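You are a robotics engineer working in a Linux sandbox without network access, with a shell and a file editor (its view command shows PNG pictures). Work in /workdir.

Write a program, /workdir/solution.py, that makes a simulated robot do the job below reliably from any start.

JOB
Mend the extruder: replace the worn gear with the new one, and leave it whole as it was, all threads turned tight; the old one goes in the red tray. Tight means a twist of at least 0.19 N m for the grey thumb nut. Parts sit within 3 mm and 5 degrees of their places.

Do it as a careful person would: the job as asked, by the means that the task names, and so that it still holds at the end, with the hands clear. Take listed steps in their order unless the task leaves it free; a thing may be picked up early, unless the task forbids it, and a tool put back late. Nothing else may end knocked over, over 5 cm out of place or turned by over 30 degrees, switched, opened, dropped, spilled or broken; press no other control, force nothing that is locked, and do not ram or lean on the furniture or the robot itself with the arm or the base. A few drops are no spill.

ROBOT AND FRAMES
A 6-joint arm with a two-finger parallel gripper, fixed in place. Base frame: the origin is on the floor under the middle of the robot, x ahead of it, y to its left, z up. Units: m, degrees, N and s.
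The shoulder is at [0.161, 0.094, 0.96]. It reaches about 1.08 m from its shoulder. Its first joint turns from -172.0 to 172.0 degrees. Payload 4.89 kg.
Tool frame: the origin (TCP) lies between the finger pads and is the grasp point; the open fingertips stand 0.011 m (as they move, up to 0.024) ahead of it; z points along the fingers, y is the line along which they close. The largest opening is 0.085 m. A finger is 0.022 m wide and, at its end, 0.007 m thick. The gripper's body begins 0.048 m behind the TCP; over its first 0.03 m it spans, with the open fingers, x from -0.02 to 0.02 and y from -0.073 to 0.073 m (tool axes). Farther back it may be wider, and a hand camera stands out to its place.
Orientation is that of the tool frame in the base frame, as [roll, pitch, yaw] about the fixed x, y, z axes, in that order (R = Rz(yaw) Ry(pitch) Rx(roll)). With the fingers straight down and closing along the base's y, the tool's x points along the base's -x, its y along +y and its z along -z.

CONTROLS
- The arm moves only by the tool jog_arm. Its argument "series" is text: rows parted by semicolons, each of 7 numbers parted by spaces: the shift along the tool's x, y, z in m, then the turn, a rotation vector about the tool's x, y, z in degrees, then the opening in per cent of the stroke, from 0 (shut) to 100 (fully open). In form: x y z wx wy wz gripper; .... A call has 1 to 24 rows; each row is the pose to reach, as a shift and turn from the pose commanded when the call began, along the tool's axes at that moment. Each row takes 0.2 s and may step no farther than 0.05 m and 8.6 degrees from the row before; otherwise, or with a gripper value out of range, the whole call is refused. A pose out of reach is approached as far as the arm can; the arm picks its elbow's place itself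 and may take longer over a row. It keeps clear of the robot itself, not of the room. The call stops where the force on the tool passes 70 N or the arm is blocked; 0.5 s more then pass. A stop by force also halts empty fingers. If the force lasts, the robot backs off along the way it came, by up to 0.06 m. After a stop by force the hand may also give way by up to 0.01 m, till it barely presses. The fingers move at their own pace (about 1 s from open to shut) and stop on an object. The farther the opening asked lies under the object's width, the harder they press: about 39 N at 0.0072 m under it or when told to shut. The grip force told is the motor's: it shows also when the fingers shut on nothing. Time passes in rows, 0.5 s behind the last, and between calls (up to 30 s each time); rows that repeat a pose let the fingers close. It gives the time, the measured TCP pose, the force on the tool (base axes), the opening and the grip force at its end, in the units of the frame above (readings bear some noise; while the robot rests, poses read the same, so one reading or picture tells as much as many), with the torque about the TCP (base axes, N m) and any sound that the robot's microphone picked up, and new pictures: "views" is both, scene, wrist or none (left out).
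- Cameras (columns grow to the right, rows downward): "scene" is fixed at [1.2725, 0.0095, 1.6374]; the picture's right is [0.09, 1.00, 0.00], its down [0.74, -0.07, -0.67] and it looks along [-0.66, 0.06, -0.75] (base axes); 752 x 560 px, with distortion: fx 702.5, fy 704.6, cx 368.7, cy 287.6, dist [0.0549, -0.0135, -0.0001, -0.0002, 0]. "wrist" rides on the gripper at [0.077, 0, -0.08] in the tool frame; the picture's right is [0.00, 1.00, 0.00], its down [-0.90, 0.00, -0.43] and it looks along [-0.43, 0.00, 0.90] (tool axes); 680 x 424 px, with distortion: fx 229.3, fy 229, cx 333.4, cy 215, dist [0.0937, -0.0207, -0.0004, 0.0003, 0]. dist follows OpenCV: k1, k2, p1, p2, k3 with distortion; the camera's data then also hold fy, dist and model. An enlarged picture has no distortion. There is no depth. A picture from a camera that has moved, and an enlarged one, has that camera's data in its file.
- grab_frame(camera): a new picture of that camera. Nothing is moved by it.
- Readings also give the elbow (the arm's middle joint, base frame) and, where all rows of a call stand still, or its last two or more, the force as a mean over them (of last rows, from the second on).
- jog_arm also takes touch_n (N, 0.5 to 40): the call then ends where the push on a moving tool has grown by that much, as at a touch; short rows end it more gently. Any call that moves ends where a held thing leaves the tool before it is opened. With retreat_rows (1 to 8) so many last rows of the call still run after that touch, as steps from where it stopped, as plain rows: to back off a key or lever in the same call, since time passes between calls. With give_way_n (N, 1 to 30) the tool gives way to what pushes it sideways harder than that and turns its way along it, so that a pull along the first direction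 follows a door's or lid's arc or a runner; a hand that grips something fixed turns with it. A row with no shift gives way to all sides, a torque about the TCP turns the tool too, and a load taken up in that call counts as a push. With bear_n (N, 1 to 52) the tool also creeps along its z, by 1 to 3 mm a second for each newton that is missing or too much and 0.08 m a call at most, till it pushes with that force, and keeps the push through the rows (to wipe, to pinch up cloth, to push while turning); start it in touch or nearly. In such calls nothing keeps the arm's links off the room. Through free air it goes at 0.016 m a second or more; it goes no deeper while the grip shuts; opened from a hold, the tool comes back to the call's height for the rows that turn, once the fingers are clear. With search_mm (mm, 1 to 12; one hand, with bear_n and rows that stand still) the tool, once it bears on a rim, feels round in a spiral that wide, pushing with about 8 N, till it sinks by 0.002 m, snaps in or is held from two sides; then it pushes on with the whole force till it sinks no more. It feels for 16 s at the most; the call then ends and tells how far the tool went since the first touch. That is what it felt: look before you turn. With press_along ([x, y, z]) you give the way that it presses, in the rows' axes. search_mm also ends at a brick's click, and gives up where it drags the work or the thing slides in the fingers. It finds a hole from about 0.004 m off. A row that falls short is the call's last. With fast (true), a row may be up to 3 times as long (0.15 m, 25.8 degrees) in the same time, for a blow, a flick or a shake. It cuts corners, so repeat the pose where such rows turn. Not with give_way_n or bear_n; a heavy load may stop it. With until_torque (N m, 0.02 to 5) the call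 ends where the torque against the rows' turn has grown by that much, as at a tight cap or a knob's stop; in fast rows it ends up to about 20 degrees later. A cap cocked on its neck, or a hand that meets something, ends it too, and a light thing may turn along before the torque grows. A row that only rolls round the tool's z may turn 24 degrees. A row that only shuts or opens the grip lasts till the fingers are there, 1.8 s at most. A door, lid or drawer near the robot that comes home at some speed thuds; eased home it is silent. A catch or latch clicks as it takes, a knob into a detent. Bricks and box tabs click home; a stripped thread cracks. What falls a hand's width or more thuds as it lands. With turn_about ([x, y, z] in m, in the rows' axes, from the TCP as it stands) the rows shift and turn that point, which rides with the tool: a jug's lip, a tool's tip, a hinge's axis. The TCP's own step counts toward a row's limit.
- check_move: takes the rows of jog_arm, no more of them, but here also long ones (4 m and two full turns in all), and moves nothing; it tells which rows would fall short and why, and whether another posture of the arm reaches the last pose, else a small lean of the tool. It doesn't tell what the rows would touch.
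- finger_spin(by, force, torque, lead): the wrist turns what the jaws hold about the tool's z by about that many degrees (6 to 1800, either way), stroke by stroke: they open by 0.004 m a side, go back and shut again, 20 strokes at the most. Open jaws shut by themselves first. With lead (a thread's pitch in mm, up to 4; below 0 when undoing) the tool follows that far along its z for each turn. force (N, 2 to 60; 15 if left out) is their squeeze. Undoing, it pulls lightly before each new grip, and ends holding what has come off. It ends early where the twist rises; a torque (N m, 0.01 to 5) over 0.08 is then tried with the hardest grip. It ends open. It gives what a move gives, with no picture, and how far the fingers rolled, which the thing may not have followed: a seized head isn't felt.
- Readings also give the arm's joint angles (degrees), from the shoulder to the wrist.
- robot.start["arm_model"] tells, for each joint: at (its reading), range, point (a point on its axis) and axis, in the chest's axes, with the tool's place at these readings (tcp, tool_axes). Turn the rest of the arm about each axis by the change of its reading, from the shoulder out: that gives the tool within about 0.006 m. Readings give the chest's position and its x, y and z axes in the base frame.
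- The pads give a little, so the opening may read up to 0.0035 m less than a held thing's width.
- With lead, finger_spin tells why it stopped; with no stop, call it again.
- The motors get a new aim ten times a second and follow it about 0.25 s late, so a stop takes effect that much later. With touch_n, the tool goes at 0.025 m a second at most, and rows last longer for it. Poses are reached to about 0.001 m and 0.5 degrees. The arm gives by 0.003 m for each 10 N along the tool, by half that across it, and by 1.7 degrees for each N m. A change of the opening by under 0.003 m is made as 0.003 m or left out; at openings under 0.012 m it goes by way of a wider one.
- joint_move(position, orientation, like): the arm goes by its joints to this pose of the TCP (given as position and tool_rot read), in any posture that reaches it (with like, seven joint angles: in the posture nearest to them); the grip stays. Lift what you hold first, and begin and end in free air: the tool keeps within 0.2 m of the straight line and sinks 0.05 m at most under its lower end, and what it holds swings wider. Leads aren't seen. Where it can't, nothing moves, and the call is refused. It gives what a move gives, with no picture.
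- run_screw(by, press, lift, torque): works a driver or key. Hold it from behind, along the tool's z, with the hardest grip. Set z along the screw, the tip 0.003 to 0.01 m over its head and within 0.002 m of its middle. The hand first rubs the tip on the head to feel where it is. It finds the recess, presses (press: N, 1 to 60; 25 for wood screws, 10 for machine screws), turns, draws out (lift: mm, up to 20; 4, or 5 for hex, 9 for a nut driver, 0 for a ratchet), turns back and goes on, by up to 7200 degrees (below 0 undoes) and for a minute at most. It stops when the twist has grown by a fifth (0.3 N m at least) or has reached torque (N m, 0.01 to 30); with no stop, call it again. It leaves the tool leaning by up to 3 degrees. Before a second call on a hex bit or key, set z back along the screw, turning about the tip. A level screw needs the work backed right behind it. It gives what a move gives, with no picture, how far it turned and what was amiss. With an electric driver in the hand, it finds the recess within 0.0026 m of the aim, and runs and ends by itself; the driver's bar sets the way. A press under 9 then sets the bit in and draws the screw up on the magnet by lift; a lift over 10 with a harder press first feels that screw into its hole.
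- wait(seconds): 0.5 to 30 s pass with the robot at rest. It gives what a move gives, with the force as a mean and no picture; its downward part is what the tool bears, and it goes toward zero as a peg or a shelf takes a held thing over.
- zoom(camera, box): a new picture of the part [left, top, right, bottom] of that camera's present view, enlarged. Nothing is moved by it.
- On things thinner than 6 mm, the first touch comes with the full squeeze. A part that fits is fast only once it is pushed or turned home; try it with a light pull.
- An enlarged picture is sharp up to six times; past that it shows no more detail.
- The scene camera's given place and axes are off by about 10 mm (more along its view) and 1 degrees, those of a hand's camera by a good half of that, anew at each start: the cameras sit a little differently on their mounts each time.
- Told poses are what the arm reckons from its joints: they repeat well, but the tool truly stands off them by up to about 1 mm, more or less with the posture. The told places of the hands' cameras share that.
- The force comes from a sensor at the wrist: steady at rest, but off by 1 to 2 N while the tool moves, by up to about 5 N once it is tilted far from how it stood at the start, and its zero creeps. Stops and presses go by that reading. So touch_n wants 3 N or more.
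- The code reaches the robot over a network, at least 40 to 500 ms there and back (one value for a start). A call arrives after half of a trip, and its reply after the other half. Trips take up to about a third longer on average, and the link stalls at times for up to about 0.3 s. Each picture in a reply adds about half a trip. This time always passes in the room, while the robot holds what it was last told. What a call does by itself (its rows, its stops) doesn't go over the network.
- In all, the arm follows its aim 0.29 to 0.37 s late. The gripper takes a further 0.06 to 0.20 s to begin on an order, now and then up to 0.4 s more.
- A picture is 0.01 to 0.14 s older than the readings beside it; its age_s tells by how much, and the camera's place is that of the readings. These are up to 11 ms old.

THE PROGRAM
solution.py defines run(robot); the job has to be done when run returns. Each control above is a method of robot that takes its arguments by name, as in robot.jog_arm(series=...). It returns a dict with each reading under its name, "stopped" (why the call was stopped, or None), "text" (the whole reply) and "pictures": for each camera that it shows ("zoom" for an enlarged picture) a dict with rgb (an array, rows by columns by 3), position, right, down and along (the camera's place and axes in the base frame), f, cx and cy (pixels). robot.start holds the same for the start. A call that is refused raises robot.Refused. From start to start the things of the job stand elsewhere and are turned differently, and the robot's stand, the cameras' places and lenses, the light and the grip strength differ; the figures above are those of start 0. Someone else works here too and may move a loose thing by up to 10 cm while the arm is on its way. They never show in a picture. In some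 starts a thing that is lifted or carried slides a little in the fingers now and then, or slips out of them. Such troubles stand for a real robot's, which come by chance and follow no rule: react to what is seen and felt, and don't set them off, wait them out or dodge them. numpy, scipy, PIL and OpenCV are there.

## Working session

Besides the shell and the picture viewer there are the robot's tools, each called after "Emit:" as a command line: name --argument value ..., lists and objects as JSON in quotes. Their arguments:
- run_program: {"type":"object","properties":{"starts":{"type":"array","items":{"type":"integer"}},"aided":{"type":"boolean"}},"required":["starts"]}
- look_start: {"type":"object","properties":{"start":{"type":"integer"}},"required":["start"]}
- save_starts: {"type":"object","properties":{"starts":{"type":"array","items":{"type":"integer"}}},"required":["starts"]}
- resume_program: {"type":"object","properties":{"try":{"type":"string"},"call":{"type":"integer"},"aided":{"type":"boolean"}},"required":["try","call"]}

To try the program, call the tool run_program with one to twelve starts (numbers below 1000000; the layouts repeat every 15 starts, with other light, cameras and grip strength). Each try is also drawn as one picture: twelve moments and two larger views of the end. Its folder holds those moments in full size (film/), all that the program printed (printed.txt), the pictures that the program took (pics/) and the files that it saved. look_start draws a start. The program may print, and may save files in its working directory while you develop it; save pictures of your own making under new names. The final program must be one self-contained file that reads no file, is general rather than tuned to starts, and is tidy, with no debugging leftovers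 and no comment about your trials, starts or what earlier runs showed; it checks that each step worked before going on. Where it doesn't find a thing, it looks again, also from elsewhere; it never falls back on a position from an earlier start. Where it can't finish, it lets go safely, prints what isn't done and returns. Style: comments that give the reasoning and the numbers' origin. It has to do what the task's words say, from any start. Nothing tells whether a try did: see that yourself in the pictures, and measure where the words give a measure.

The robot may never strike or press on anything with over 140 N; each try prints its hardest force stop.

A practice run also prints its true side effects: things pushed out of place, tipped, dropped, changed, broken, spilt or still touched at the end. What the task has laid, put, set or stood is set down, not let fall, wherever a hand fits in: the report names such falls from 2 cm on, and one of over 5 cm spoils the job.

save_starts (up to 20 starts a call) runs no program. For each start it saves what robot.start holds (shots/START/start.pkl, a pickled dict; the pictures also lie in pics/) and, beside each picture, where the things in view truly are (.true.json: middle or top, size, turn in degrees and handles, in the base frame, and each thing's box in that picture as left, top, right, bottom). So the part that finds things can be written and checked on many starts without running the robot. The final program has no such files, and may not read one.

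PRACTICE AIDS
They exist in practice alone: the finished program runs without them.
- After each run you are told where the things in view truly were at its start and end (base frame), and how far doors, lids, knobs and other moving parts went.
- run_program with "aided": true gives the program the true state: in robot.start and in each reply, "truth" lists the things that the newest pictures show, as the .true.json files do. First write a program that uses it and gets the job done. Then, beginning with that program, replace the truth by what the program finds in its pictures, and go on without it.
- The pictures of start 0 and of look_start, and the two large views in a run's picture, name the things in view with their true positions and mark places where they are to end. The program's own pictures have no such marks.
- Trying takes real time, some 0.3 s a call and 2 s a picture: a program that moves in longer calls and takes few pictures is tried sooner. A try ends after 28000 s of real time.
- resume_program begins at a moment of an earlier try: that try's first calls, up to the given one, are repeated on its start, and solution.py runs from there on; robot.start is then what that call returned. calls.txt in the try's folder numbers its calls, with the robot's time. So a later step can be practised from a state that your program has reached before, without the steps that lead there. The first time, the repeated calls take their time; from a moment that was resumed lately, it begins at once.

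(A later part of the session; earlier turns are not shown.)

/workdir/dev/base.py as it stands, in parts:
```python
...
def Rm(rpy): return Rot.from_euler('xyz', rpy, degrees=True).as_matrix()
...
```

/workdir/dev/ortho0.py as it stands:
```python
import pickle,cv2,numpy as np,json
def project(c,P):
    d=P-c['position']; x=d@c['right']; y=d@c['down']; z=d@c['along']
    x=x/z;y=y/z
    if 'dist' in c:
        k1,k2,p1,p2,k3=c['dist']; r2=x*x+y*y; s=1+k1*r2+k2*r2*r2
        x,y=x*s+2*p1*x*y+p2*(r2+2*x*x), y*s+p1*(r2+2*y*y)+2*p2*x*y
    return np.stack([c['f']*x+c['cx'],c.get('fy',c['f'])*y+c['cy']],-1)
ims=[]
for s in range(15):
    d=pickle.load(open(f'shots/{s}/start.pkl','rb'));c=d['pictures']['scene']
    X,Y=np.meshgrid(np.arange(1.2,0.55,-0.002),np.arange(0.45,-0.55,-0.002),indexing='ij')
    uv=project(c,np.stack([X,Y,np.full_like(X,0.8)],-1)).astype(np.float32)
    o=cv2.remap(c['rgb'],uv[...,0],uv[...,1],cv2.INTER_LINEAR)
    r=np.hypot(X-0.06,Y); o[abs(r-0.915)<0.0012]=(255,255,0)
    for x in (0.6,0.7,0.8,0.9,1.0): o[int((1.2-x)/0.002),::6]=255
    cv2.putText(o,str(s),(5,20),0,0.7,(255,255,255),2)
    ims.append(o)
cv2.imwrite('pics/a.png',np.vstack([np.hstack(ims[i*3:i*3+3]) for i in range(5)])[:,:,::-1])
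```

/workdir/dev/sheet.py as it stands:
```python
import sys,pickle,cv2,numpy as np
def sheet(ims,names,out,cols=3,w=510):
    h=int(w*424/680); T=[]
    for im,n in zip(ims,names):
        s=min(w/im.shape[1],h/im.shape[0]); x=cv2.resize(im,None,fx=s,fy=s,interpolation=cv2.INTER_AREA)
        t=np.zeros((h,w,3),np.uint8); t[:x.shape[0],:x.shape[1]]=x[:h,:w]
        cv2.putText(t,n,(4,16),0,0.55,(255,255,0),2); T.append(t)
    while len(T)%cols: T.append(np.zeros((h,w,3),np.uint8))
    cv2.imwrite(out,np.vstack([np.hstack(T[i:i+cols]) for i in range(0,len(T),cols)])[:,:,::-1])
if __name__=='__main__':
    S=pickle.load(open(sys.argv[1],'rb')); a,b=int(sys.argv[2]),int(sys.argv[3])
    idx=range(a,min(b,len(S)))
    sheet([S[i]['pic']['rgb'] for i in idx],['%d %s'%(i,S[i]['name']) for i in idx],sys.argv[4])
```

View /workdir/pics/a.png

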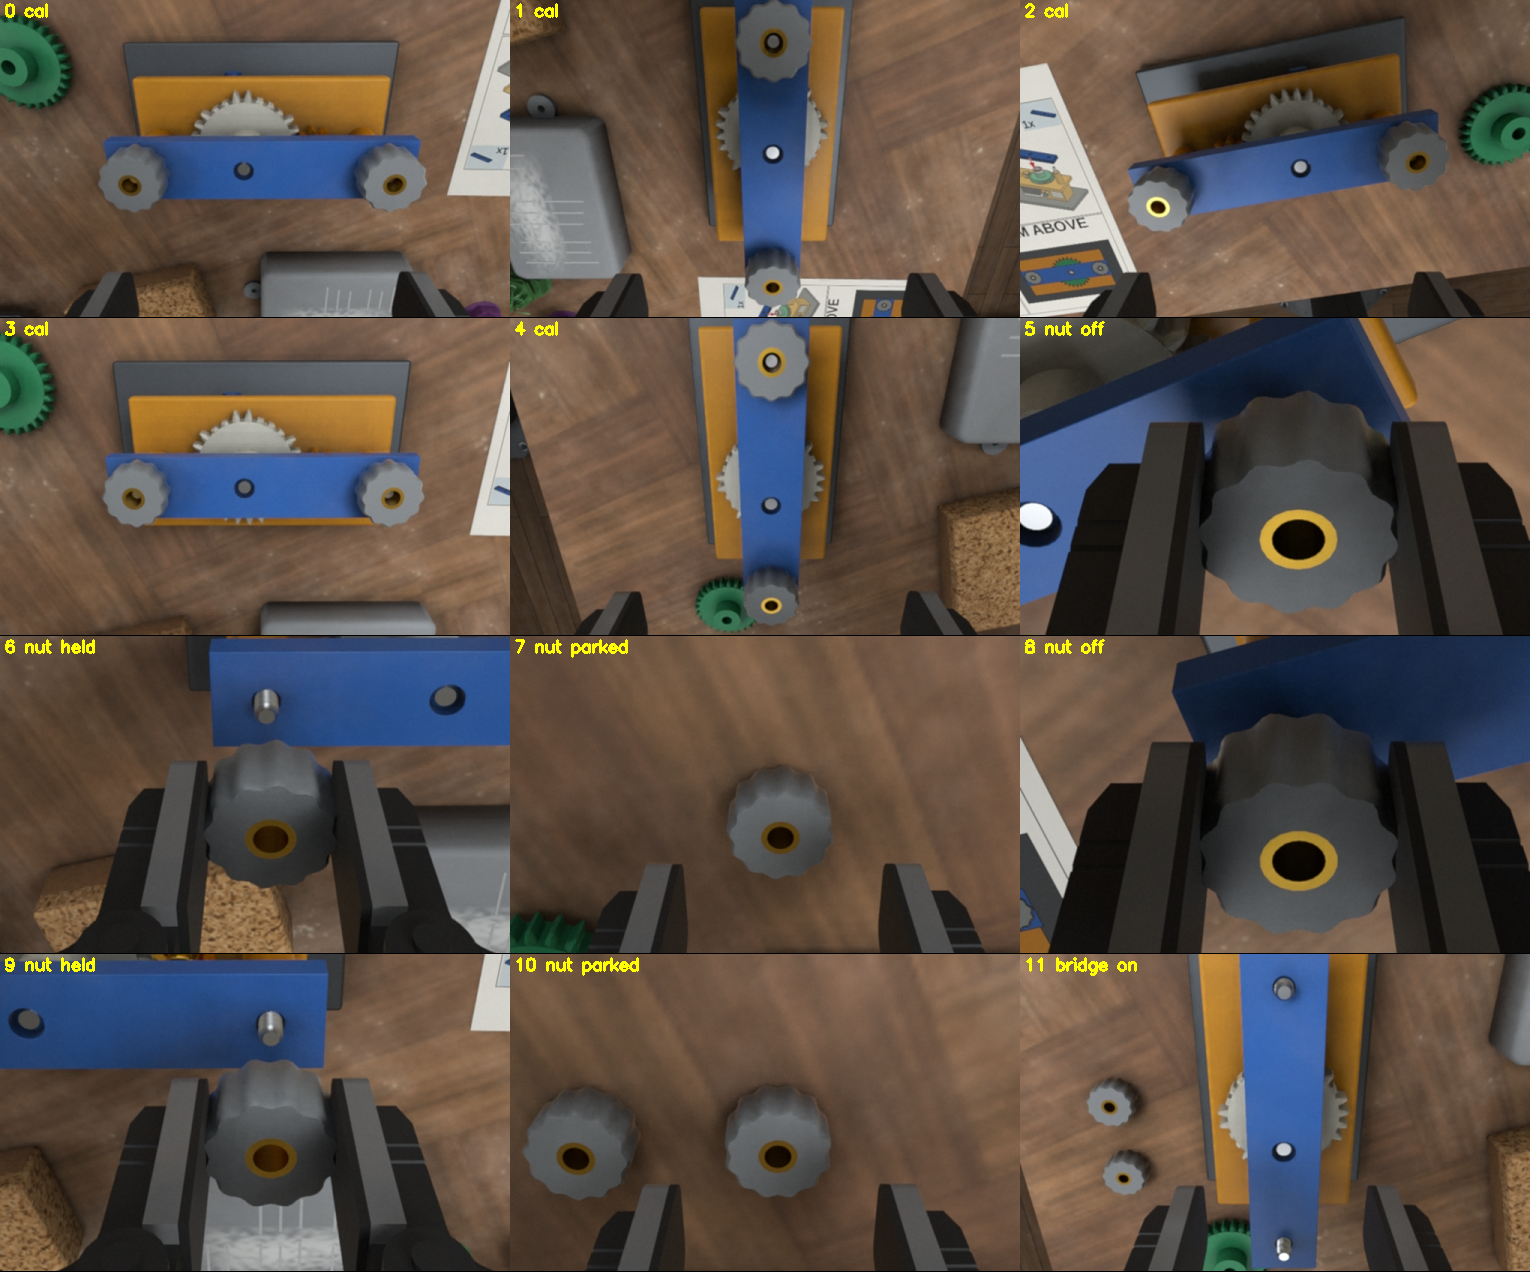

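View /workdir/pics/b.png

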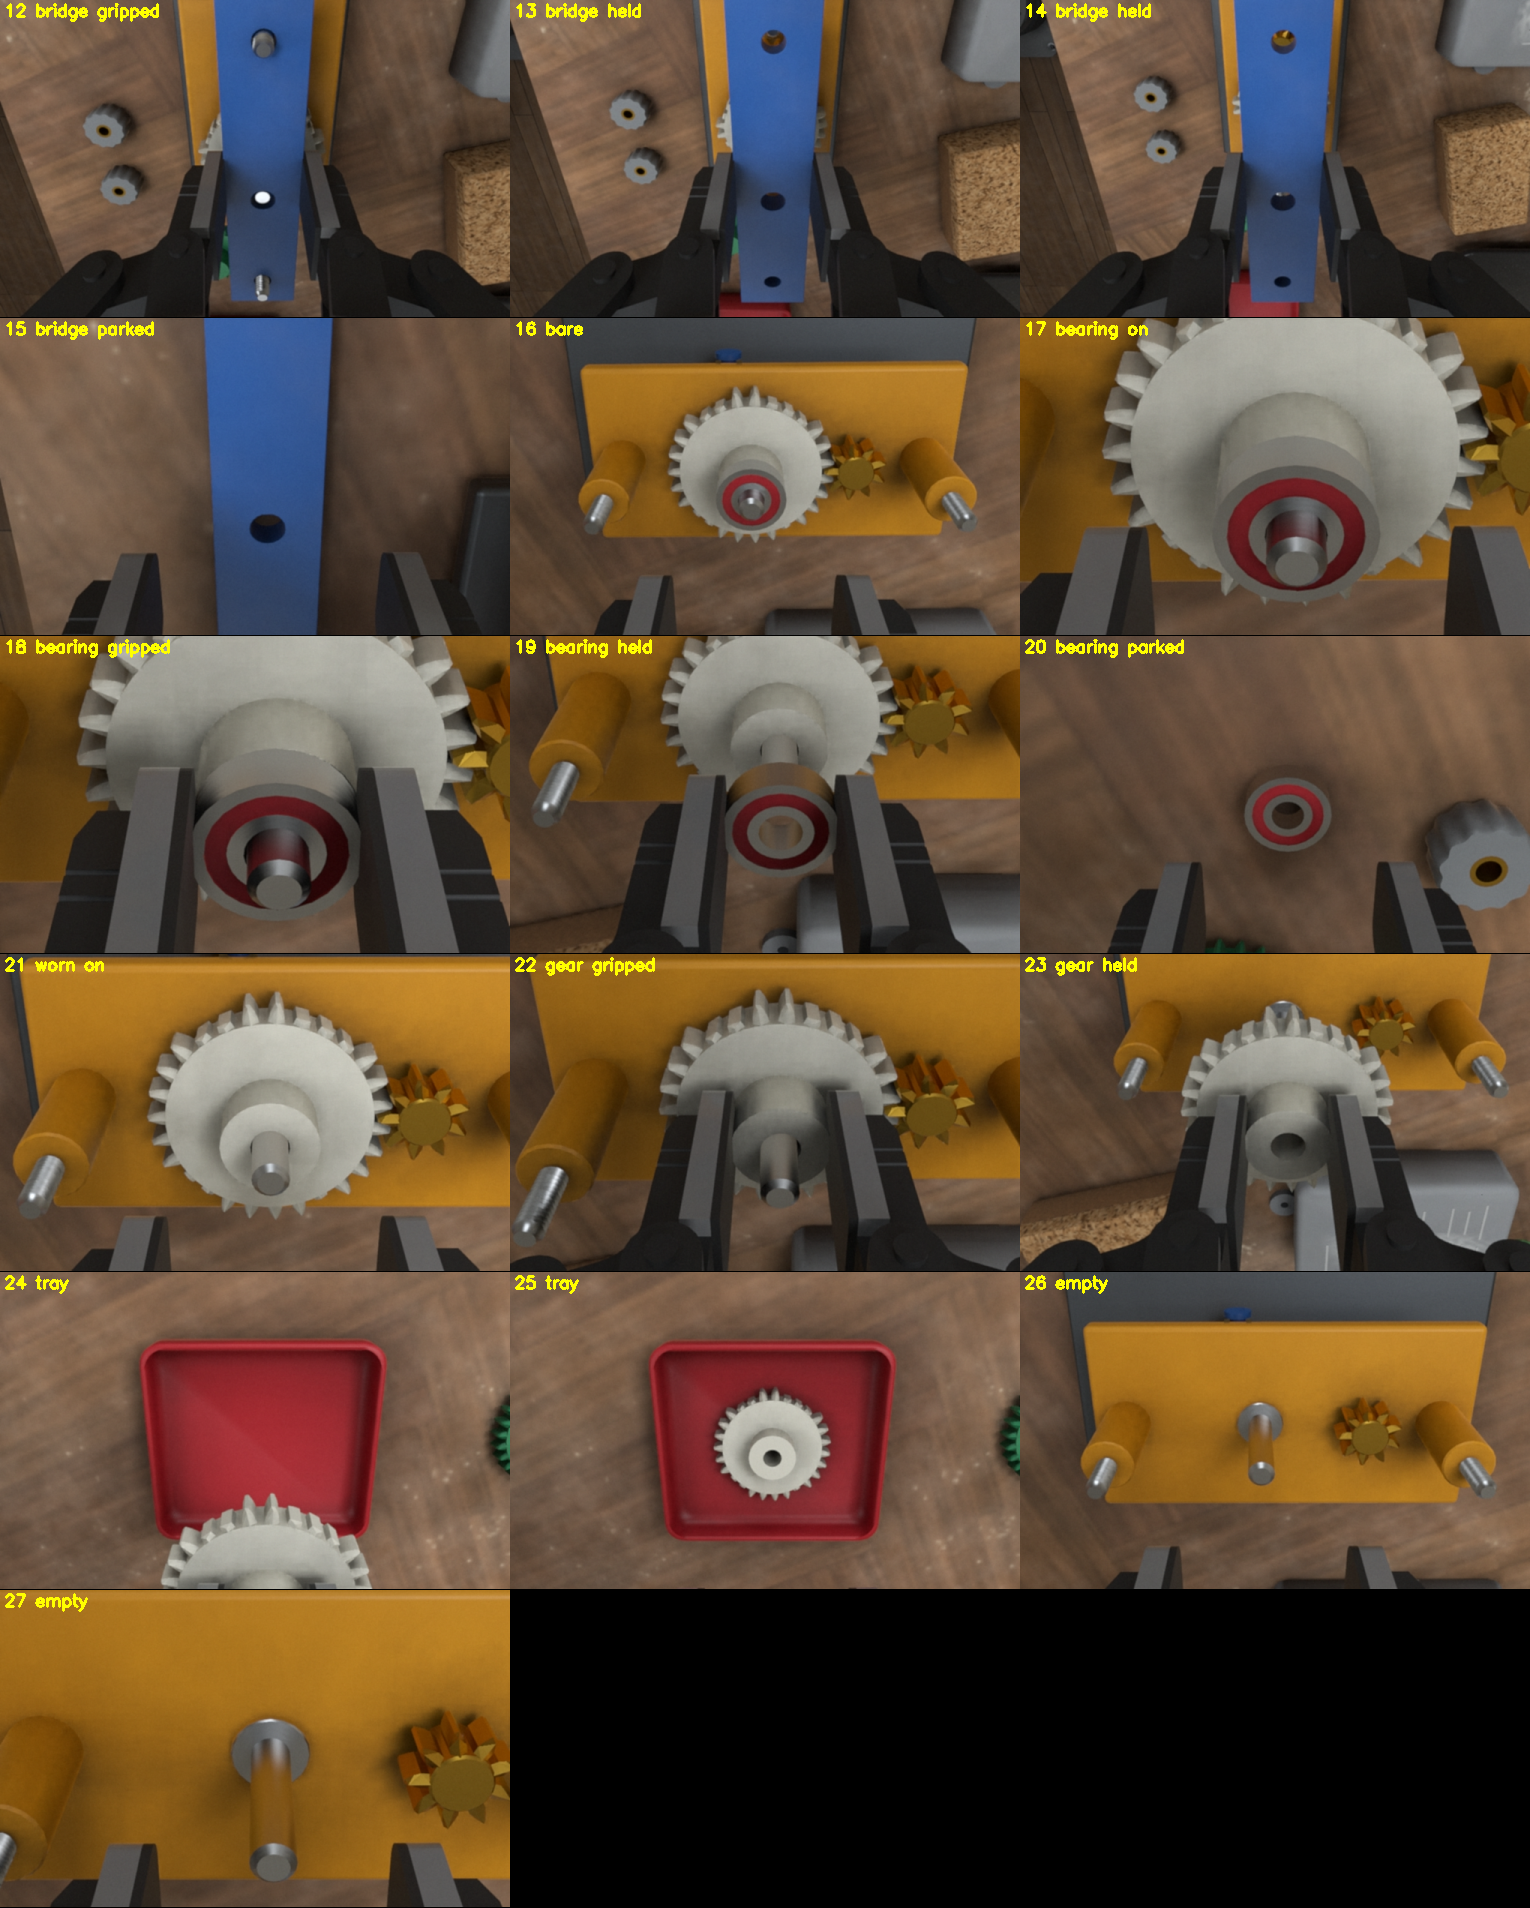

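```bash
cd /workdir; cat > dev/col.py <<'E'
import pickle,cv2,numpy as np,json,sys
sys.path.insert(0,'dev')
from base import *
def project(c,P):
    d=P-c['position']; x=d@c['right']; y=d@c['down']; z=d@c['along']
    x=x/z;y=y/z
    if 'dist' in c:
        k1,k2,p1,p2,k3=c['dist']; r2=x*x+y*y; s=1+k1*r2+k2*r2*r2
        x,y=x*s+2*p1*x*y+p2*(r2+2*x*x), y*s+p1*(r2+2*y*y)+2*p2*x*y
    return np.stack([c['f']*x+c['cx'],c.get('fy',c['f'])*y+c['cy']],-1)
def lc(v):
    v=np.log(np.array(v,float)+8); return '%4.2f %5.2f %5.2f'%(v.mean(), v[0]-v[2], v[1]-(v[0]+v[2])/2)
for s in range(20):
    d=pickle.load(open(f'shots/{s}/start.pkl','rb'));c=d['pictures']['scene']
    T=json.load(open(f'shots/{s}/pics/000_scene.true.json'))['things']
    out=[]
    for t in T:
        if t['name'] in('new gear','blue bridge'):
            b=t['box']; cx,cy=(b[0]+b[2])//2,(b[1]+b[3])//2
            out.append(t['name'][:4]+' '+lc(np.median(c['rgb'][cy-6:cy+6,cx-10:cx+10].reshape(-1,3),0)))
    E=[t for t in T if t['name']=='blue bridge'][0]['centre']
    X,Y=np.meshgrid(np.arange(-.15,.2,.004)+E[0],np.arange(-.4,.4,.004)+E[1],indexing='ij')
    o=[]
    for cam in ('scene','wrist'):
        c=d['pictures'][cam]
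        uv=project(c,np.stack([X,Y,np.full_like(X,0.8)],-1)).astype(np.float32)
        im=cv2.remap(c['rgb'],uv[...,0],uv[...,1],cv2.INTER_LINEAR).reshape(-1,3); im=im[im.sum(1)>0]
        o.append(lc(np.median(im,0)) if len(im) else '-')
    R=Rm(d['tool_rot']); c=d['pictures']['wrist']
    print(s,'|'.join(out),'| wood',o, np.round(R.T@(c['position']-np.array(d['position']))*1000,1), d['chest position'])
S=pickle.load(open('runs/009_start0/shots.pkl','rb'))
for s in S[:14]:
    c=s['pic']; print(np.round(s['R'].T@(c['position']-s['p'])*1000,2), np.round(s['R'].T@c['along'],4), np.round(s['R'].T@c['right'],4), c['f'],c['cx'],c['cy'])
E
python3 dev/col.py; grep -E "yaw|down" runs/010_start0/printed.txt | cut -c1-220; python3 dev/sheet.py runs/010_start0/shots.pkl 0 6 pics/a.png
```

```text
0 new  4.38 -0.36  0.54|blue 4.97 -0.70 -0.04 | wood ['4.85  0.49 -0.02', '4.65  0.47 -0.00'] [ 77.2   0.6 -79.9] [0.0001, -0.0, 0.9601]
1 new  4.49 -0.20  0.40|blue 4.76 -0.72 -0.03 | wood ['4.69  0.53 -0.00', '4.65  0.49  0.00'] [ 76.9   0.  -80. ] [0.0, -0.0, 0.9599]
2 new  4.48 -0.13  0.41|blue 4.77 -0.60 -0.03 | wood ['4.66  0.60 -0.00', '4.69  0.48 -0.02'] [ 76.5   0.2 -79.7] [0.0, 0.0, 0.9599]
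3 new  4.13 -0.33  0.55|blue 4.60 -0.82 -0.02 | wood ['4.56  0.55 -0.02', '4.52  0.56 -0.02'] [ 77.   -0.4 -79.9] [-0.0001, -0.0001, 0.96]
4 new  4.54 -0.21  0.48|blue 4.78 -0.83 -0.02 | wood ['4.81  0.54 -0.02', '4.64  0.60 -0.02'] [ 76.8   0.8 -79.9] [-0.0001, 0.0002, 0.9601]
5 new  4.37 -0.19  0.39|blue 4.61 -0.76 -0.05 | wood ['4.54  0.55 -0.03', '4.37  0.64 -0.00'] [ 77.3   0.  -79.7] [0.0, 0.0, 0.9601]
6 new  4.05 -0.38  0.59|blue 4.55 -0.88 -0.03 | wood ['4.54  0.51 -0.03', '4.33  0.46 -0.03'] [ 76.5  -0.1 -79.7] [0.0, -0.0, 0.9599]
7 new  4.05 -0.37  0.62|blue 4.39 -0.84 -0.01 | wood ['4.40  0.59 -0.01', '4.54  0.54 -0.01'] [ 77.1  -0.4 -80. ] [-0.0002, 0.0001, 0.9601]
8 new  4.34 -0.17  0.52|blue 4.85 -0.57 -0.05 | wood ['4.75  0.65 -0.04', '4.67  0.54 -0.03'] [ 77.6   0.1 -79.8] [0.0, 0.0001, 0.9601]
9 new  4.47 -0.28  0.42|blue 4.83 -0.58 -0.08 | wood ['4.65  0.44 -0.04', '4.45  0.42 -0.04'] [ 76.7   0.4 -79.8] [-0.0, -0.0, 0.9602]
10 new  4.40 -0.41  0.53|blue 4.70 -0.99  0.01 | wood ['4.75  0.42 -0.01', '4.72  0.47 -0.01'] [ 76.9  -0.5 -79.7] [-0.0, -0.0002, 0.96]
11 new  4.54 -0.27  0.55|blue 4.75 -0.80  0.02 | wood ['4.72  0.61  0.01', '4.54  0.66  0.01'] [ 75.9   0.5 -78.2] [0.0001, -0.0, 0.96]
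12 new  4.43 -0.31  0.48|blue 4.70 -0.85 -0.02 | wood ['4.65  0.49 -0.01', '4.76  0.52 -0.03'] [ 77.4   0.2 -79.8] [-0.0, -0.0001, 0.96]
13 new  4.29 -0.30  0.50|blue 4.54 -0.90 -0.02 | wood ['4.54  0.51 -0.01', '4.62  0.51 -0.02'] [ 77.    0.5 -79.8] [0.0, -0.0001, 0.96]
14 new  4.03 -0.44  0.56|blue 4.58 -0.89 -0.03 | wood ['4.57  0.43 -0.02', '4.50  0.46 -0.01'] [ 76.6  -0.3 -79.7] [0.0, -0.0001, 0.9598]
15 new  4.68 -0.23  0.30|blue 5.01 -0.60 -0.03 | wood ['4.85  0.52 -0.00', '4.84  0.58  0.00'] [ 76.9   0.5 -79.9] [0.0, -0.0001, 0.96]
16 new  4.39 -0.25  0.38|blue 4.75 -0.75 -0.04 | wood ['4.64  0.46 -0.01', '4.79  0.55 -0.05'] [ 77.6  -0.5 -80. ] [-0.0001, -0.0001, 0.96]
17 new  4.51 -0.13  0.38|blue 4.89 -0.63 -0.07 | wood ['4.80  0.57 -0.05', '4.52  0.49 -0.01'] [ 76.7  -0.3 -79.7] [-0.0001, 0.0, 0.9601]
18 new  4.59 -0.21  0.39|blue 4.76 -0.73 -0.06 | wood ['4.69  0.49 -0.03', '4.66  0.52 -0.03'] [ 77.4  -0.1 -79.8] [-0.0001, 0.0001, 0.9599]
19 new  4.08 -0.46  0.61|blue 4.51 -0.82 -0.03 | wood ['4.45  0.49 -0.01', '3.99  0.04  0.00'] [ 76.7   0.3 -79.9] [-0.0001, -0.0, 0.96]
[ 77.72   0.12 -79.6 ] [-4.330e-01  6.000e-04  9.013e-01] [-0.e+00  1.e+00 -8.e-04] 466.1 342.6 236.6
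[ 76.4    0.53 -79.7 ] [-0.4293 -0.0011  0.9032] [-1.4e-03  1.0e+00  7.0e-04] 466.3 341.7 238.6
[ 76.71  -0.1  -80.1 ] [-4.291e-01 -3.000e-04  9.033e-01] [0.002  1.     0.0014] 464.1 338.1 237.4
[ 77.26   0.76 -80.04] [-4.316e-01 -5.000e-04  9.022e-01] [0.0013 1.     0.0012] 628.7 339.8 316.4
[ 77.5   -0.24 -79.5 ] [-0.4323  0.0013  0.9018] [ 1.3e-03  1.0e+00 -7.0e-04] 466.3 340.9 238.6
[ 76.67  -0.28 -79.53] [-4.297e-01  8.000e-04  9.030e-01] [-3.e-04  1.e+00 -9.e-04] 1246.5 342.2 -107.6
[ 77.06   0.2  -80.03] [-0.4316 -0.      0.9021] [1.4e-03 1.0e+00 7.0e-04] 833.2 341.4 1.6
[ 76.92   0.24 -80.47] [-4.300e-01 -6.000e-04  9.029e-01] [3.e-04 1.e+00 7.e-04] 801.8 346.4 139.4
[ 76.74  -0.53 -80.04] [-0.4292  0.001   0.9031] [ 8.e-04  1.e+00 -7.e-04] 1246.5 342.2 -105.1
[ 77.05   0.39 -79.84] [-4.301e-01  1.000e-04  9.027e-01] [9.e-04 1.e+00 3.e-04] 833.2 341.4 1.6
[ 77.04   0.46 -79.17] [-0.43   -0.001   0.9029] [-2.e-04  1.e+00  1.e-03] 801.3 341.3 142.8
[ 77.18  -0.65 -79.83] [-0.4313  0.001   0.9022] [ 1.3e-03  1.0e+00 -4.0e-04] 584.3 340.9 186.9
[ 77.38  -0.22 -79.63] [-0.4318  0.0014  0.9019] [ 5.0e-04  1.0e+00 -1.3e-03] 438.6 340.8 114.0
[ 77.38  -0.18 -79.63] [-4.319e-01  1.000e-04  9.020e-01] [6.e-04 1.e+00 1.e-04] 438.5 340.8 115.9
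--- yaw 0 off (0, 0) [-0.5 -0.1]
## down clock: 347.9 | position: [0.8197, 0.0415, 0.8948] | tool_rot: [180.0, 0.0, 179.7] | wrist_force: [-0.3, 0.7, 1.7] | torque: [-0.12, -0.03, 0.03] | gripper_width: 0.0204 | grasp_force: 38.7 | stopped in row 24: th
--- yaw 3 off (0, 0) [ 0.8 -0.5]
## down clock: 355.1 | position: [0.8204, 0.0414, 0.9289] | tool_rot: [179.9, -0.1, -177.2] | wrist_force: [-0.2, -0.4, 0.1] | torque: [0.04, -0.02, 0.01] | gripper_width: 0.0204 | grasp_force: 39.0 | stopped in row 8: t
--- yaw 6 off (0, 0) [ 0.7 -0.2]
## down clock: 360.6 | position: [0.8203, 0.0416, 0.9294] | tool_rot: [179.9, 0.0, -174.1] | wrist_force: [-0.7, 0.4, 0.6] | torque: [-0.09, -0.05, 0.01] | gripper_width: 0.0204 | grasp_force: 39.1 | stopped in row 8: th
--- yaw 9 off (0, 0) [0.1 0.1]
## down clock: 368.1 | position: [0.8201, 0.0419, 0.9055] | tool_rot: [179.9, -0.1, -170.6] | wrist_force: [-0.5, 0.3, 1.6] | torque: [-0.05, 0.04, 0.05] | gripper_width: 0.0204 | grasp_force: 39.0 | stopped in row 18: t
--- yaw 12 off (0, 0) [0.1 0.1]
## down clock: 374.4 | position: [0.8204, 0.042, 0.9294] | tool_rot: [-179.7, 0.1, -168.3] | wrist_force: [-0.4, 0.0, 0.8] | torque: [-0.01, -0.02, 0.02] | gripper_width: 0.0204 | grasp_force: 39.0 | stopped in row 7: th
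--- yaw 0 off (0.001, 0) [ 1.7 -0.2]
## down clock: 379.7 | position: [0.8219, 0.0416, 0.9305] | tool_rot: [179.9, 0.2, -179.7] | wrist_force: [0.0, 0.8, 0.8] | torque: [-0.12, -0.04, 0.02] | gripper_width: 0.0204 | grasp_force: 38.6 | stopped in row 7: the
--- yaw 0 off (-0.0015, 0) [-1.5  0.4]
## down clock: 389.2 | position: [0.8189, 0.042, 0.8947] | tool_rot: [179.9, 0.0, 179.8] | wrist_force: [0.6, 0.0, 1.8] | torque: [-0.04, -0.03, 0.02] | gripper_width: 0.0204 | grasp_force: 38.7 | stopped in row 24: the 
--- yaw 0 off (0, 0.0015) [0.  1.8]
## down clock: 399.6 | position: [0.82, 0.0426, 0.8947] | tool_rot: [-179.5, -0.3, -179.7] | wrist_force: [-0.8, -3.0, 2.1] | torque: [-0.08, 0.05, 0.06] | gripper_width: 0.0204 | grasp_force: 38.8 | stopped in row 24: t
--- yaw 0 off (0.002, 0) [1.5 0.6]
## down clock: 406.7 | position: [0.8219, 0.0424, 0.9304] | tool_rot: [179.8, 0.3, 179.8] | wrist_force: [0.0, -0.3, 1.3] | torque: [0.02, -0.04, 0.01] | gripper_width: 0.0204 | grasp_force: 38.3 | stopped in row 7: the 
--- yaw 0 off (0, -0.0025) [ 0.5 -2.5]
## down clock: 411.8 | position: [0.8207, 0.04, 0.9302] | tool_rot: [179.7, -0.3, 179.8] | wrist_force: [-0.3, 0.1, 1.5] | torque: [-0.04, -0.08, 0.03] | gripper_width: 0.0204 | grasp_force: 38.6 | stopped in row 7: the 
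```

View /workdir/pics/a.png

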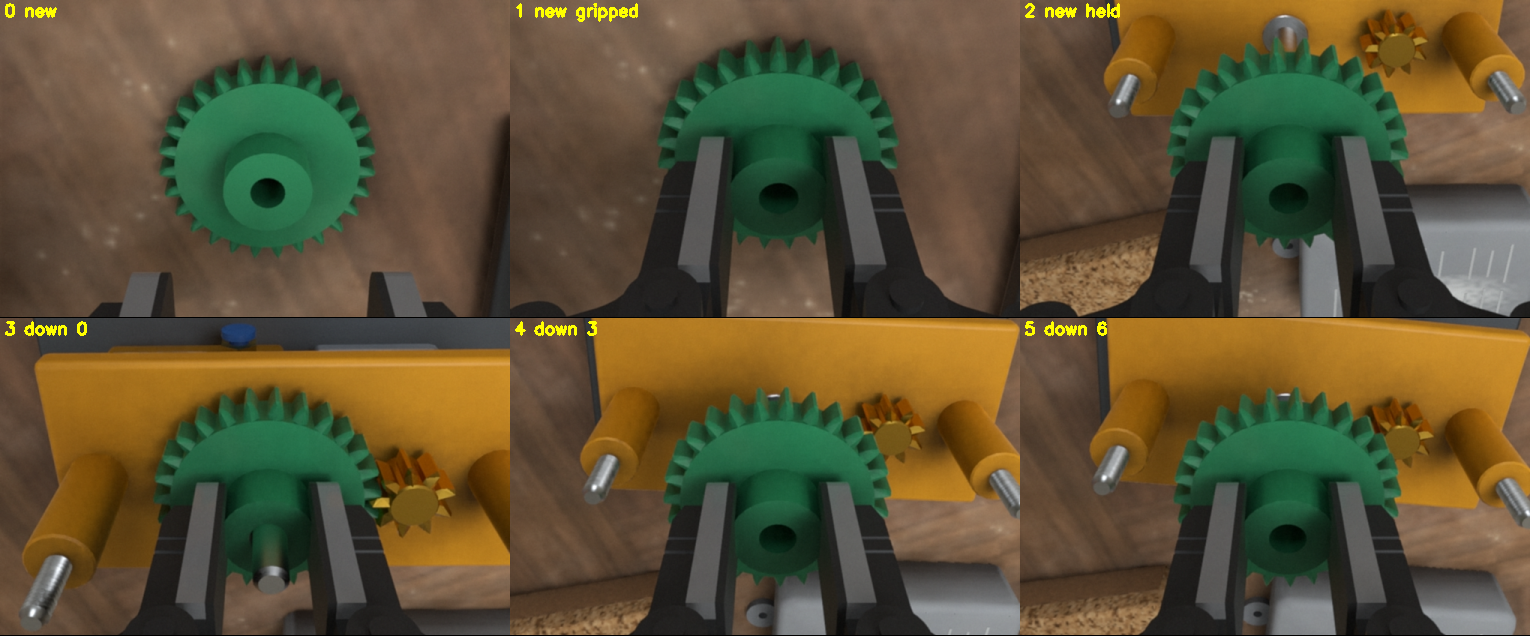

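```bash
cd /workdir; cat > dev/v0.py <<'E'
import numpy as np, cv2, pickle, sys
from scipy.ndimage import gaussian_filter1d
from scipy.optimize import least_squares
from scipy.spatial.transform import Rotation as Rot
class View:
    def __init__(s,pic):
        s.pic=pic; l=np.log(pic['rgb'].astype(np.float32)+8)
        s.ch=np.dstack([l.mean(2), l[...,0]-l[...,2], l[...,1]-(l[...,0]+l[...,2])/2])
        s.eye=np.array(pic['position'],float); s.axes=np.column_stack([pic['right'],pic['down'],pic['along']])
    def pix(s,P):
        d=(P-s.eye)@s.axes; c=s.pic
        return np.stack([c['f']*d[...,0]/d[...,2]+c['cx'], c.get('fy',c['f'])*d[...,1]/d[...,2]+c['cy']],-1)
    def sample(s,P):
        uv=s.pix(P).astype(np.float32)
        return cv2.remap(s.ch,uv[...,0],uv[...,1],cv2.INTER_LINEAR,borderValue=(np.nan,)*3)
def ring(v,c,r,ch,sign,reach=0.004):
    a=np.linspace(0,2*np.pi,48,endpoint=False); n=np.c_[np.cos(a),np.sin(a),0*a]
    c=np.array(c,float); px=np.linalg.norm(c-v.eye)/v.pic['f']
    for reach in (reach,0.0015,0.001):
        t=np.arange(-reach-4*px,reach+4*px,px/2)
        prof=v.sample(c+(r+t)[None,:,None]*n[:,None])[...,ch]*sign
        g=-gaussian_filter1d(np.nan_to_num(prof),2.5,axis=1,order=1)[:,7:-7]; k=np.clip(g.argmax(1),1,g.shape[1]-2); i=np.arange(len(a))
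        a0,a1,a2=g[i,k-1],g[i,k],g[i,k+1]; d=t[k+7]+px/2*np.clip(0.5*(a0-a2)/(a0-2*a1+a2-1e-9),-1,1)
        A=np.c_[n[:,:2],np.ones(len(a))]; w=np.ones(len(a))
        for it in range(10):
            x=np.linalg.lstsq(A*w[:,None],d*w,rcond=None)[0]; e=d-A@x; w=1/np.sqrt(1+(e/(reach/8))**2)**2
        c[:2]+=x[:2]
    return c,r+x[2],np.median(abs(e))
def spot(v,c,half,spec,res=0.0004):
    g=np.arange(-half-0.013,half+0.013,res); X,Y=np.meshgrid(g,g,indexing='ij')
    im=np.nan_to_num(v.sample(np.stack([X+c[0],Y+c[1],0*X+c[2]],-1)))
    k=np.arange(-32,33)*res; r=np.hypot(*np.meshgrid(k,k)); sc=0
    for r0,r1,f in spec:
        K=((r>=r0)&(r<r1)).astype(np.float32); sc=sc+cv2.filter2D(f(im).astype(np.float32),-1,K/K.sum())
    sc[np.hypot(X,Y)>half]=0
    i=np.unravel_index(sc.argmax(),sc.shape); return np.array([X[i]+c[0],Y[i]+c[1],c[2]]),sc.max()/len(spec)
NUT=[(0.0033,0.0045,lambda m:m[...,1]>0.4),(0.0055,0.011,lambda m:abs(m[...,1])<0.25)]
HOLE=[(0,0.0035,lambda m:m[...,1]>-0.35),(0.0055,0.011,lambda m:m[...,1]<-0.4)]
if __name__=='__main__':
    S=pickle.load(open('runs/009_start0/shots.pkl','rb'))
    obs=[]
    for i,s in enumerate(S[:5]):
        v=View(s['pic'])
        for j,P in enumerate(([0.82,-0.004,0.909],[0.82,0.104,0.909])):
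            c,sc=spot(v,P,0.015,NUT); c,r,e=ring(v,c,0.00475,1,1,0.002); print(i,j,np.round((c-P)*1000,2),round(sc,2),round(r*1000,2),round(e*1000,3))
            obs.append((i,j,(c-v.eye)@v.axes))
    for mode in ('cam','tool'):
        def res(x):
            out=[]
            for i,j,d in obs:
                s=S[i]; v=View.__new__(View); c=s['pic']
                if mode=='cam': eye=np.array(c['position']); ax=np.column_stack([c['right'],c['down'],c['along']])
                else: eye=s['p']+s['R']@[0.077,0,-0.08]; ax=s['R']@np.array([[0,1,0],[-0.9026,0,-0.4305],[-0.4305,0,0.9026]]).T
                eye=eye+ax@x[:3]; ax=ax@Rot.from_rotvec(x[3:6]).as_matrix()
                r=ax@d; p=eye+r*(0.909-eye[2])/r[2]; out+=list(p[:2]-x[6+2*j:8+2*j])
            return np.array(out)*1000
        f=least_squares(res,np.r_[np.zeros(6),0.82,-0.004,0.82,0.104],x_scale=0.001)
        print(mode,np.round(f.x[:3]*1000,2),np.round(np.degrees(f.x[3:6]),2),np.round(f.x[6:],4),np.round(f.fun,2),f.fun.std())
    S+=pickle.load(open('runs/010_start0/shots.pkl','rb'))
    D=[];W=[]
    M=np.array([[0,1,0],[-0.9026,0,-0.4305],[-0.4305,0,0.9026]]).T
    for s in S:
        c=s['pic']; ax=np.column_stack([c['right'],c['down'],c['along']]); Rc=ax@M.T
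        D.append((np.array(c['position'])-Rc@[0.077,0,-0.08]-s['p'])*1000); W.append(Rot.from_matrix(Rc@s['R'].T).as_rotvec()*1000)
        print(s['name'],s['p'],np.round(D[-1]/1000+s['p'],4),np.round(Rot.from_matrix(s['R']).as_euler('xyz',degrees=True),2),np.round(Rot.from_matrix(Rc).as_euler('xyz',degrees=True),2))
    D=np.array(D);W=np.array(W);print(D.std(0),W.std(0)); print(np.round(np.corrcoef(np.c_[D,W].T),2))
E
python3 dev/v0.py
```

```text
0 0 [8.32 1.56 0.  ] 1.0 4.55 0.017
0 1 [7.8  4.47 0.  ] 1.0 4.61 0.028
1 0 [-2.75  7.26  0.  ] 1.0 4.69 0.021
1 1 [-2.54 10.01  0.  ] 1.0 3.99 0.213
2 0 [-8.88 -2.52  0.  ] 1.0 4.72 0.017
2 1 [-9.27  0.33  0.  ] 1.0 3.92 0.0
3 0 [7.94 2.2  0.  ] 1.0 4.58 0.021
3 1 [7.43 4.18 0.  ] 1.0 4.67 0.023
4 0 [ 2.23 -8.86  0.  ] 1.0 4.25 0.21
4 1 [ 2.01 -6.86  0.  ] 1.0 4.79 0.01
cam [-1.23 -8.   -1.31] [-0.18 -0.51  0.59] [ 0.8192 -0.0042  0.8202  0.1048] [ 0.11 -0.08 -0.2   0.18 -0.1  -0.08  0.48  0.16  0.02 -0.37 -0.2  -0.18
  0.23  0.12 -0.   -0.06 -0.26  0.41 -0.09 -0.1 ] 0.21123312600839242
tool [ 1.49 -8.37  0.16] [-0.28 -1.51  2.83] [ 0.8171 -0.0039  0.8228  0.104 ] [ 0.22  0.1  -0.18  0.31  0.08 -0.25  0.42  0.2  -0.16 -0.25 -0.16 -0.34
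  0.14 -0.01  0.03 -0.13 -0.29  0.42 -0.11 -0.04] 0.22508376071362718
cal [0.8398 0.051  0.96  ] [0.8393 0.0512 0.9598] [-179.8   -0.3 -180. ] [-1.7984e+02 -1.4000e-01 -1.8000e+02]
cal [0.82   0.0702 0.96  ] [0.8196 0.0707 0.9596] [180.    0.  -89.9] [-1.7996e+02 -8.0000e-02 -8.9980e+01]
cal [0.8008 0.0554 0.9599] [0.8006 0.0555 0.9599] [179.6   0.  -10.7] [ 1.7968e+02 -9.0000e-02 -1.0580e+01]
cal [0.8402 0.0495 1.02  ] [0.84   0.0503 1.0201] [-1.799e+02  1.000e-01 -1.800e+02] [-1.7983e+02  1.7000e-01 -1.7992e+02]
cal [0.82   0.0301 0.9605] [0.8199 0.0304 0.9601] [180.    0.   89.9] [1.7996e+02 1.1000e-01 8.9980e+01]
nut off [ 0.8203 -0.0042  0.9321] [ 0.8202 -0.0039  0.9316] [-1.799e+02  1.000e-01 -2.530e+01] [-1.7996e+02  5.0000e-02 -2.5310e+01]
nut held [ 0.8203 -0.0039  0.9549] [ 0.8203 -0.0036  0.955 ] [1.799e+02 1.000e-01 1.799e+02] [1.7994e+02 1.7000e-01 1.7998e+02]
nut parked [ 0.7194 -0.0293  0.8602] [ 0.7194 -0.0291  0.8606] [179.9   0.2 180. ] [ 1.7994e+02  1.6000e-01 -1.7998e+02]
nut off [0.8201 0.1034 0.931 ] [0.8201 0.1038 0.9309] [180.    0.4 -17.7] [179.96   0.32 -17.65]
nut held [0.8195 0.1033 0.9543] [0.8194 0.1037 0.9541] [-179.8    0.4  179.9] [-179.78    0.38  179.95]
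nut parked [0.72   0.02   0.8606] [0.7199 0.0204 0.8597] [-1.799e+02 -1.000e-01 -1.800e+02] [-1.7984e+02 -1.3000e-01  1.7999e+02]
bridge on [0.8203 0.0498 0.9599] [0.8198 0.0499 0.9598] [-179.7   -0.2   89.9] [-1.7973e+02 -1.5000e-01  8.9980e+01]
bridge gripped [0.82   0.0507 0.9117] [0.8199 0.051  0.9114] [-179.7   -0.2   90. ] [-1.7978e+02 -1.2000e-01  9.0030e+01]
bridge held [0.8201 0.0507 0.9347] [0.82   0.051  0.9344] [-179.8   -0.2   90. ] [-1.7979e+02 -1.2000e-01  9.0030e+01]
bridge held [0.8201 0.0506 0.9598] [0.8201 0.0508 0.9595] [-179.7   -0.2   90. ] [-1.7975e+02 -1.3000e-01  9.0020e+01]
bridge parked [0.72   0.1292 0.8603] [0.7198 0.1295 0.86  ] [180.    0.4  90. ] [180.     0.37  90.  ]
bare [0.8193 0.0423 0.9604] [0.8194 0.0425 0.9604] [-1.799e+02 -1.000e-01  1.797e+02] [-1.7982e+02 -8.0000e-02  1.7968e+02]
bearing on [0.8195 0.0422 0.9207] [0.8195 0.0425 0.9202] [-1.799e+02 -1.000e-01  1.796e+02] [-1.7980e+02 -9.0000e-02  1.7964e+02]
bearing gripped [0.82   0.0417 0.9048] [0.8199 0.0422 0.9048] [-1.799e+02 -1.000e-01  1.796e+02] [-1.7982e+02 -3.0000e-02  1.7966e+02]
bearing held [0.8197 0.0418 0.9249] [0.8199 0.0421 0.9247] [-179.9    0.   179.6] [-1.7980e+02 -4.0000e-02  1.7966e+02]
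bearing parked [ 0.7099 -0.0799  0.8598] [ 0.7099 -0.0798  0.86  ] [-1.799e+02 -1.000e-01 -1.799e+02] [-1.7983e+02 -6.0000e-02 -1.7985e+02]
worn on [0.8196 0.0422 0.9397] [0.8193 0.0426 0.9396] [-1.799e+02 -1.000e-01 -1.799e+02] [-1.7981e+02 -6.0000e-02 -1.7986e+02]
gear gripped [0.8196 0.0422 0.8952] [0.8194 0.0424 0.8954] [ 179.6    0.  -179.9] [ 1.7969e+02 -1.0000e-02 -1.7984e+02]
gear held [0.8196 0.0419 0.9396] [0.8196 0.0424 0.9396] [ 179.6    0.  -179.9] [ 1.7969e+02 -2.0000e-02 -1.7986e+02]
tray [ 0.7907 -0.2453  0.9596] [ 0.7904 -0.2448  0.959 ] [ 179.9    0.  -179.8] [-1.7999e+02 -1.0000e-02 -1.7981e+02]
tray [ 0.7904 -0.2447  0.9602] [ 0.7902 -0.2446  0.9602] [-180.     0.  -179.8] [ 1.7999e+02  1.0000e-02 -1.7980e+02]
empty [0.8205 0.042  0.9605] [0.8207 0.0423 0.9601] [-1.799e+02 -1.000e-01 -1.798e+02] [-1.800e+02 -2.000e-02 -1.798e+02]
empty [0.8207 0.0418 0.9207] [0.8205 0.0422 0.9205] [ 1.799e+02 -1.000e-01 -1.798e+02] [ 1.7998e+02 -3.0000e-02 -1.7983e+02]
new [ 0.7836 -0.1003  0.8902] [ 0.7835 -0.0998  0.89  ] [ 1.799e+02 -1.000e-01  1.797e+02] [ 1.7997e+02 -2.0000e-02  1.7968e+02]
new gripped [ 0.7838 -0.1005  0.8368] [ 0.7839 -0.0999  0.8368] [179.9   0.  179.7] [ 1.7997e+02 -1.0000e-02  1.7968e+02]
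new held [0.8201 0.0415 0.9503] [0.8201 0.0418 0.9502] [179.9   0.  179.7] [ 1.7997e+02 -1.0000e-02  1.7969e+02]
down 0 [0.8197 0.0415 0.8948] [0.8199 0.0417 0.8946] [180.    0.  179.7] [-1.7998e+02 -1.0000e-02  1.7970e+02]
down 3 [0.8204 0.0414 0.9289] [0.8201 0.0419 0.9287] [ 1.799e+02 -1.000e-01 -1.772e+02] [ 1.7998e+02 -6.0000e-02 -1.7714e+02]
down 6 [0.8203 0.0416 0.9294] [0.8202 0.042  0.9291] [ 179.9    0.  -174.1] [ 1.7997e+02 -4.0000e-02 -1.7405e+02]
down 9 [0.8201 0.0419 0.9055] [0.82   0.0422 0.9053] [ 1.799e+02 -1.000e-01 -1.706e+02] [ 1.7994e+02 -6.0000e-02 -1.7057e+02]
down 12 [0.8204 0.042  0.9294] [0.8201 0.0423 0.9292] [-1.797e+02  1.000e-01 -1.683e+02] [-1.7962e+02  1.1000e-01 -1.6825e+02]
down 0 [0.8219 0.0416 0.9305] [0.8218 0.0423 0.9302] [ 179.9    0.2 -179.7] [ 179.96    0.26 -179.69]
down 0 [0.8189 0.042  0.8947] [0.8192 0.0423 0.8948] [179.9   0.  179.8] [1.7996e+02 6.0000e-02 1.7980e+02]
down 0 [0.82   0.0426 0.8947] [0.8199 0.043  0.8947] [-179.5   -0.3 -179.7] [-179.42   -0.28 -179.68]
down 0 [0.8219 0.0424 0.9304] [0.822  0.0428 0.9304] [179.8   0.3 179.8] [179.81   0.28 179.8 ]
down 0 [0.8207 0.04   0.9302] [0.8204 0.0401 0.9301] [179.7  -0.3 179.8] [179.74  -0.24 179.78]
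[0.17601506 0.16203349 0.23511019] [0.79774882 0.76486736 0.67142075]
[[ 1.   -0.02  0.19 -0.    0.32  0.02]
 [-0.02  1.   -0.17 -0.36  0.08 -0.11]
 [ 0.19 -0.17  1.    0.04 -0.05  0.34]
 [-0.   -0.36  0.04  1.   -0.32 -0.02]
 [ 0.32  0.08 -0.05 -0.32  1.   -0.1 ]
 [ 0.02 -0.11  0.34 -0.02 -0.1   1.  ]]
```

```bash
cd /workdir; ls runs/009_start0 runs/009_start0/pics | head -40; cat runs/009_start0/pics/$(ls runs/009_start0/pics | grep zoom.json | head -1); echo; head -12 runs/009_start0/calls.txt | cut -c1-200; df -h . | tail -1; du -sh runs; python3 - <<'E'
import pickle,numpy as np
for s in (0,1,7,11):
    d=pickle.load(open(f'shots/{s}/start.pkl','rb')); m=d['arm_model']
    if s==0: print(m); print(d.keys()); print(d['text'])
    js=m['joints'] if 'joints' in m else m
    print(s, d['position'], d['joint angles'], [ (j['point']) for j in js][:2] if isinstance(js,list) else '')
E
```

```text
runs/009_start0:
calls.txt
film
film.png
pics
printed.txt
shots.pkl
solution.py

runs/009_start0/pics:
000_scene.json
000_scene.png
000_wrist.json
000_wrist.png
002_zoom.json
002_zoom.png
005_zoom.json
005_zoom.png
007_zoom.json
007_zoom.png
010_zoom.json
010_zoom.png
012_zoom.json
012_zoom.png
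059_zoom.json
059_zoom.png
063_zoom.json
063_zoom.png
070_zoom.json
070_zoom.png
113_zoom.json
113_zoom.png
116_zoom.json
116_zoom.png
123_zoom.json
123_zoom.png
127_zoom.json
127_zoom.png
135_zoom.json
135_zoom.png
{"position": [0.7625, 0.0514, 1.04], "right": [0.0, 1.0, -0.0027], "down": [0.9036, 0.0012, 0.4283], "along": [0.4283, -0.0025, -0.9036], "f": 466.1, "cx": 342.6, "cy": 236.6, "age_s": 0.022}
1 3.4 s jog_arm
2 3.7 s zoom
3 7.2 s jog_arm
4 7.5 s zoom
5 10.8 s jog_arm
6 11.1 s zoom
7 16.6 s jog_arm
8 16.9 s zoom
9 20.4 s jog_arm
10 20.7 s zoom
11 24.2 s jog_arm
12 25.4 s jog_arm
/dev/vda        252G  1.6G   80G   2% /
154M	runs
{'at': [-46.97, -10.04, 0.0, 101.56, 91.49, 90.13, -46.94], 'range': [[-170.0, 170.0], [-95.0, 112.0], [0.0, 0.0], [2.0, 164.0], [-66.0, 273.0], [-170.0, 170.0], [-175.0, 175.0]], 'point': [[0.06, 0.0, 0.0], [0.1609, 0.0942, 0.0], [0.1609, 0.0942, 0.0], [0.0145, 0.059, 0.4185], [0.282, -0.2275, 0.4081], [0.3748, -0.1408, 0.4081], [0.4428, -0.214, 0.3081]], 'axis': [[0.0, 0.0, 1.0], [0.7309, 0.6824, 0.0], [0.0, 0.0, 0.0], [0.7309, 0.6824, 0.0], [-0.7309, -0.6824, 0.0], [-0.6824, 0.7309, 0.0004], [-0.0019, -0.0012, -1.0]], 'slides': [False, False, False, False, False, False, False], 'tcp': [0.4426, -0.2142, 0.1661], 'tool_axes': [[-1.0, 0.0004, 0.0019], [0.0004, 1.0, -0.0012], [-0.0019, -0.0012, -1.0]]}
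dict_keys(['stopped', 'text', 'clock', 'position', 'tool_rot', 'wrist_force', 'torque', 'gripper_width', 'grasp_force', 'joint angles', 'elbow', 'chest position', 'chest axes', 'pictures', 'arm_model'])
clock: 0.0
position: [0.4426, -0.2144, 1.1261]
tool_rot: [-179.9, -0.1, 180.0]
wrist_force: [0.0, 0.0, 0.0]
torque: [0.0, 0.0, 0.0]
gripper_width: 0.0853
grasp_force: 0.0
joint angles: [-47.0, -10.0, 0.0, 101.6, 91.5, 90.1, -46.9]
elbow: [0.0151, 0.0591, 1.3779]
chest position: [0.0001, -0.0, 0.9601]
chest axes: [[1.0, -0.0002, 0.0], [0.0002, 1.0, 0.0], [0.0, 0.0, 1.0]]
0 [0.4426, -0.2144, 1.1261] [-47.0, -10.0, 0.0, 101.6, 91.5, 90.1, -46.9] 
1 [0.4997, 0.0327, 1.1176] [-13.4, -9.7, 0.0, 102.5, 92.8, 90.0, -13.4] 
7 [0.4707, 0.1872, 1.144] [7.2, -8.3, 0.0, 97.4, 89.2, 90.0, 7.1] 
11 [0.4658, -0.2091, 1.0688] [-44.3, -6.7, 0.0, 107.2, 100.6, 90.1, -44.3] 
```

```bash
cd /workdir; python3 dev/ortho0.py; python3 -c "
import cv2
a=cv2.imread('pics/a.png'); print(a.shape)"; grep -h "stopped" runs/*/printed.txt | sed 's/.*stopped/stopped/' | sed 's/[0-9.]\+/N/g' | sort | uniq -c | sort -rn | cut -c1-260 | head -20
```

```text
(1625, 1500, 3)
     25 stopped None
     23 stopped in row N: the force on the tool changed by as much as was asked; the commanded pose now lies on the row's line, as far along as the tool got jN -N
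      2 stopped in row N: the force on the tool changed by as much as was asked; the commanded pose now lies on the row's line, as far along as the tool got jN N
      1 stopped', 'text', 'clock', 'position', 'tool_rot', 'wrist_force', 'mean force', 'torque', 'gripper_width', 'grasp_force', 'joint angles', 'elbow', 'chest position', 'chest axes', 'truth', 'pictures'])
      1 stopped the twist at the wrist rose to the torque asked for
      1 stopped it has come off its thread and is still held
      1 stopped in row N: the force on the tool changed by as much as was asked; the commanded pose now lies on the row's line, as far along as the tool got
```

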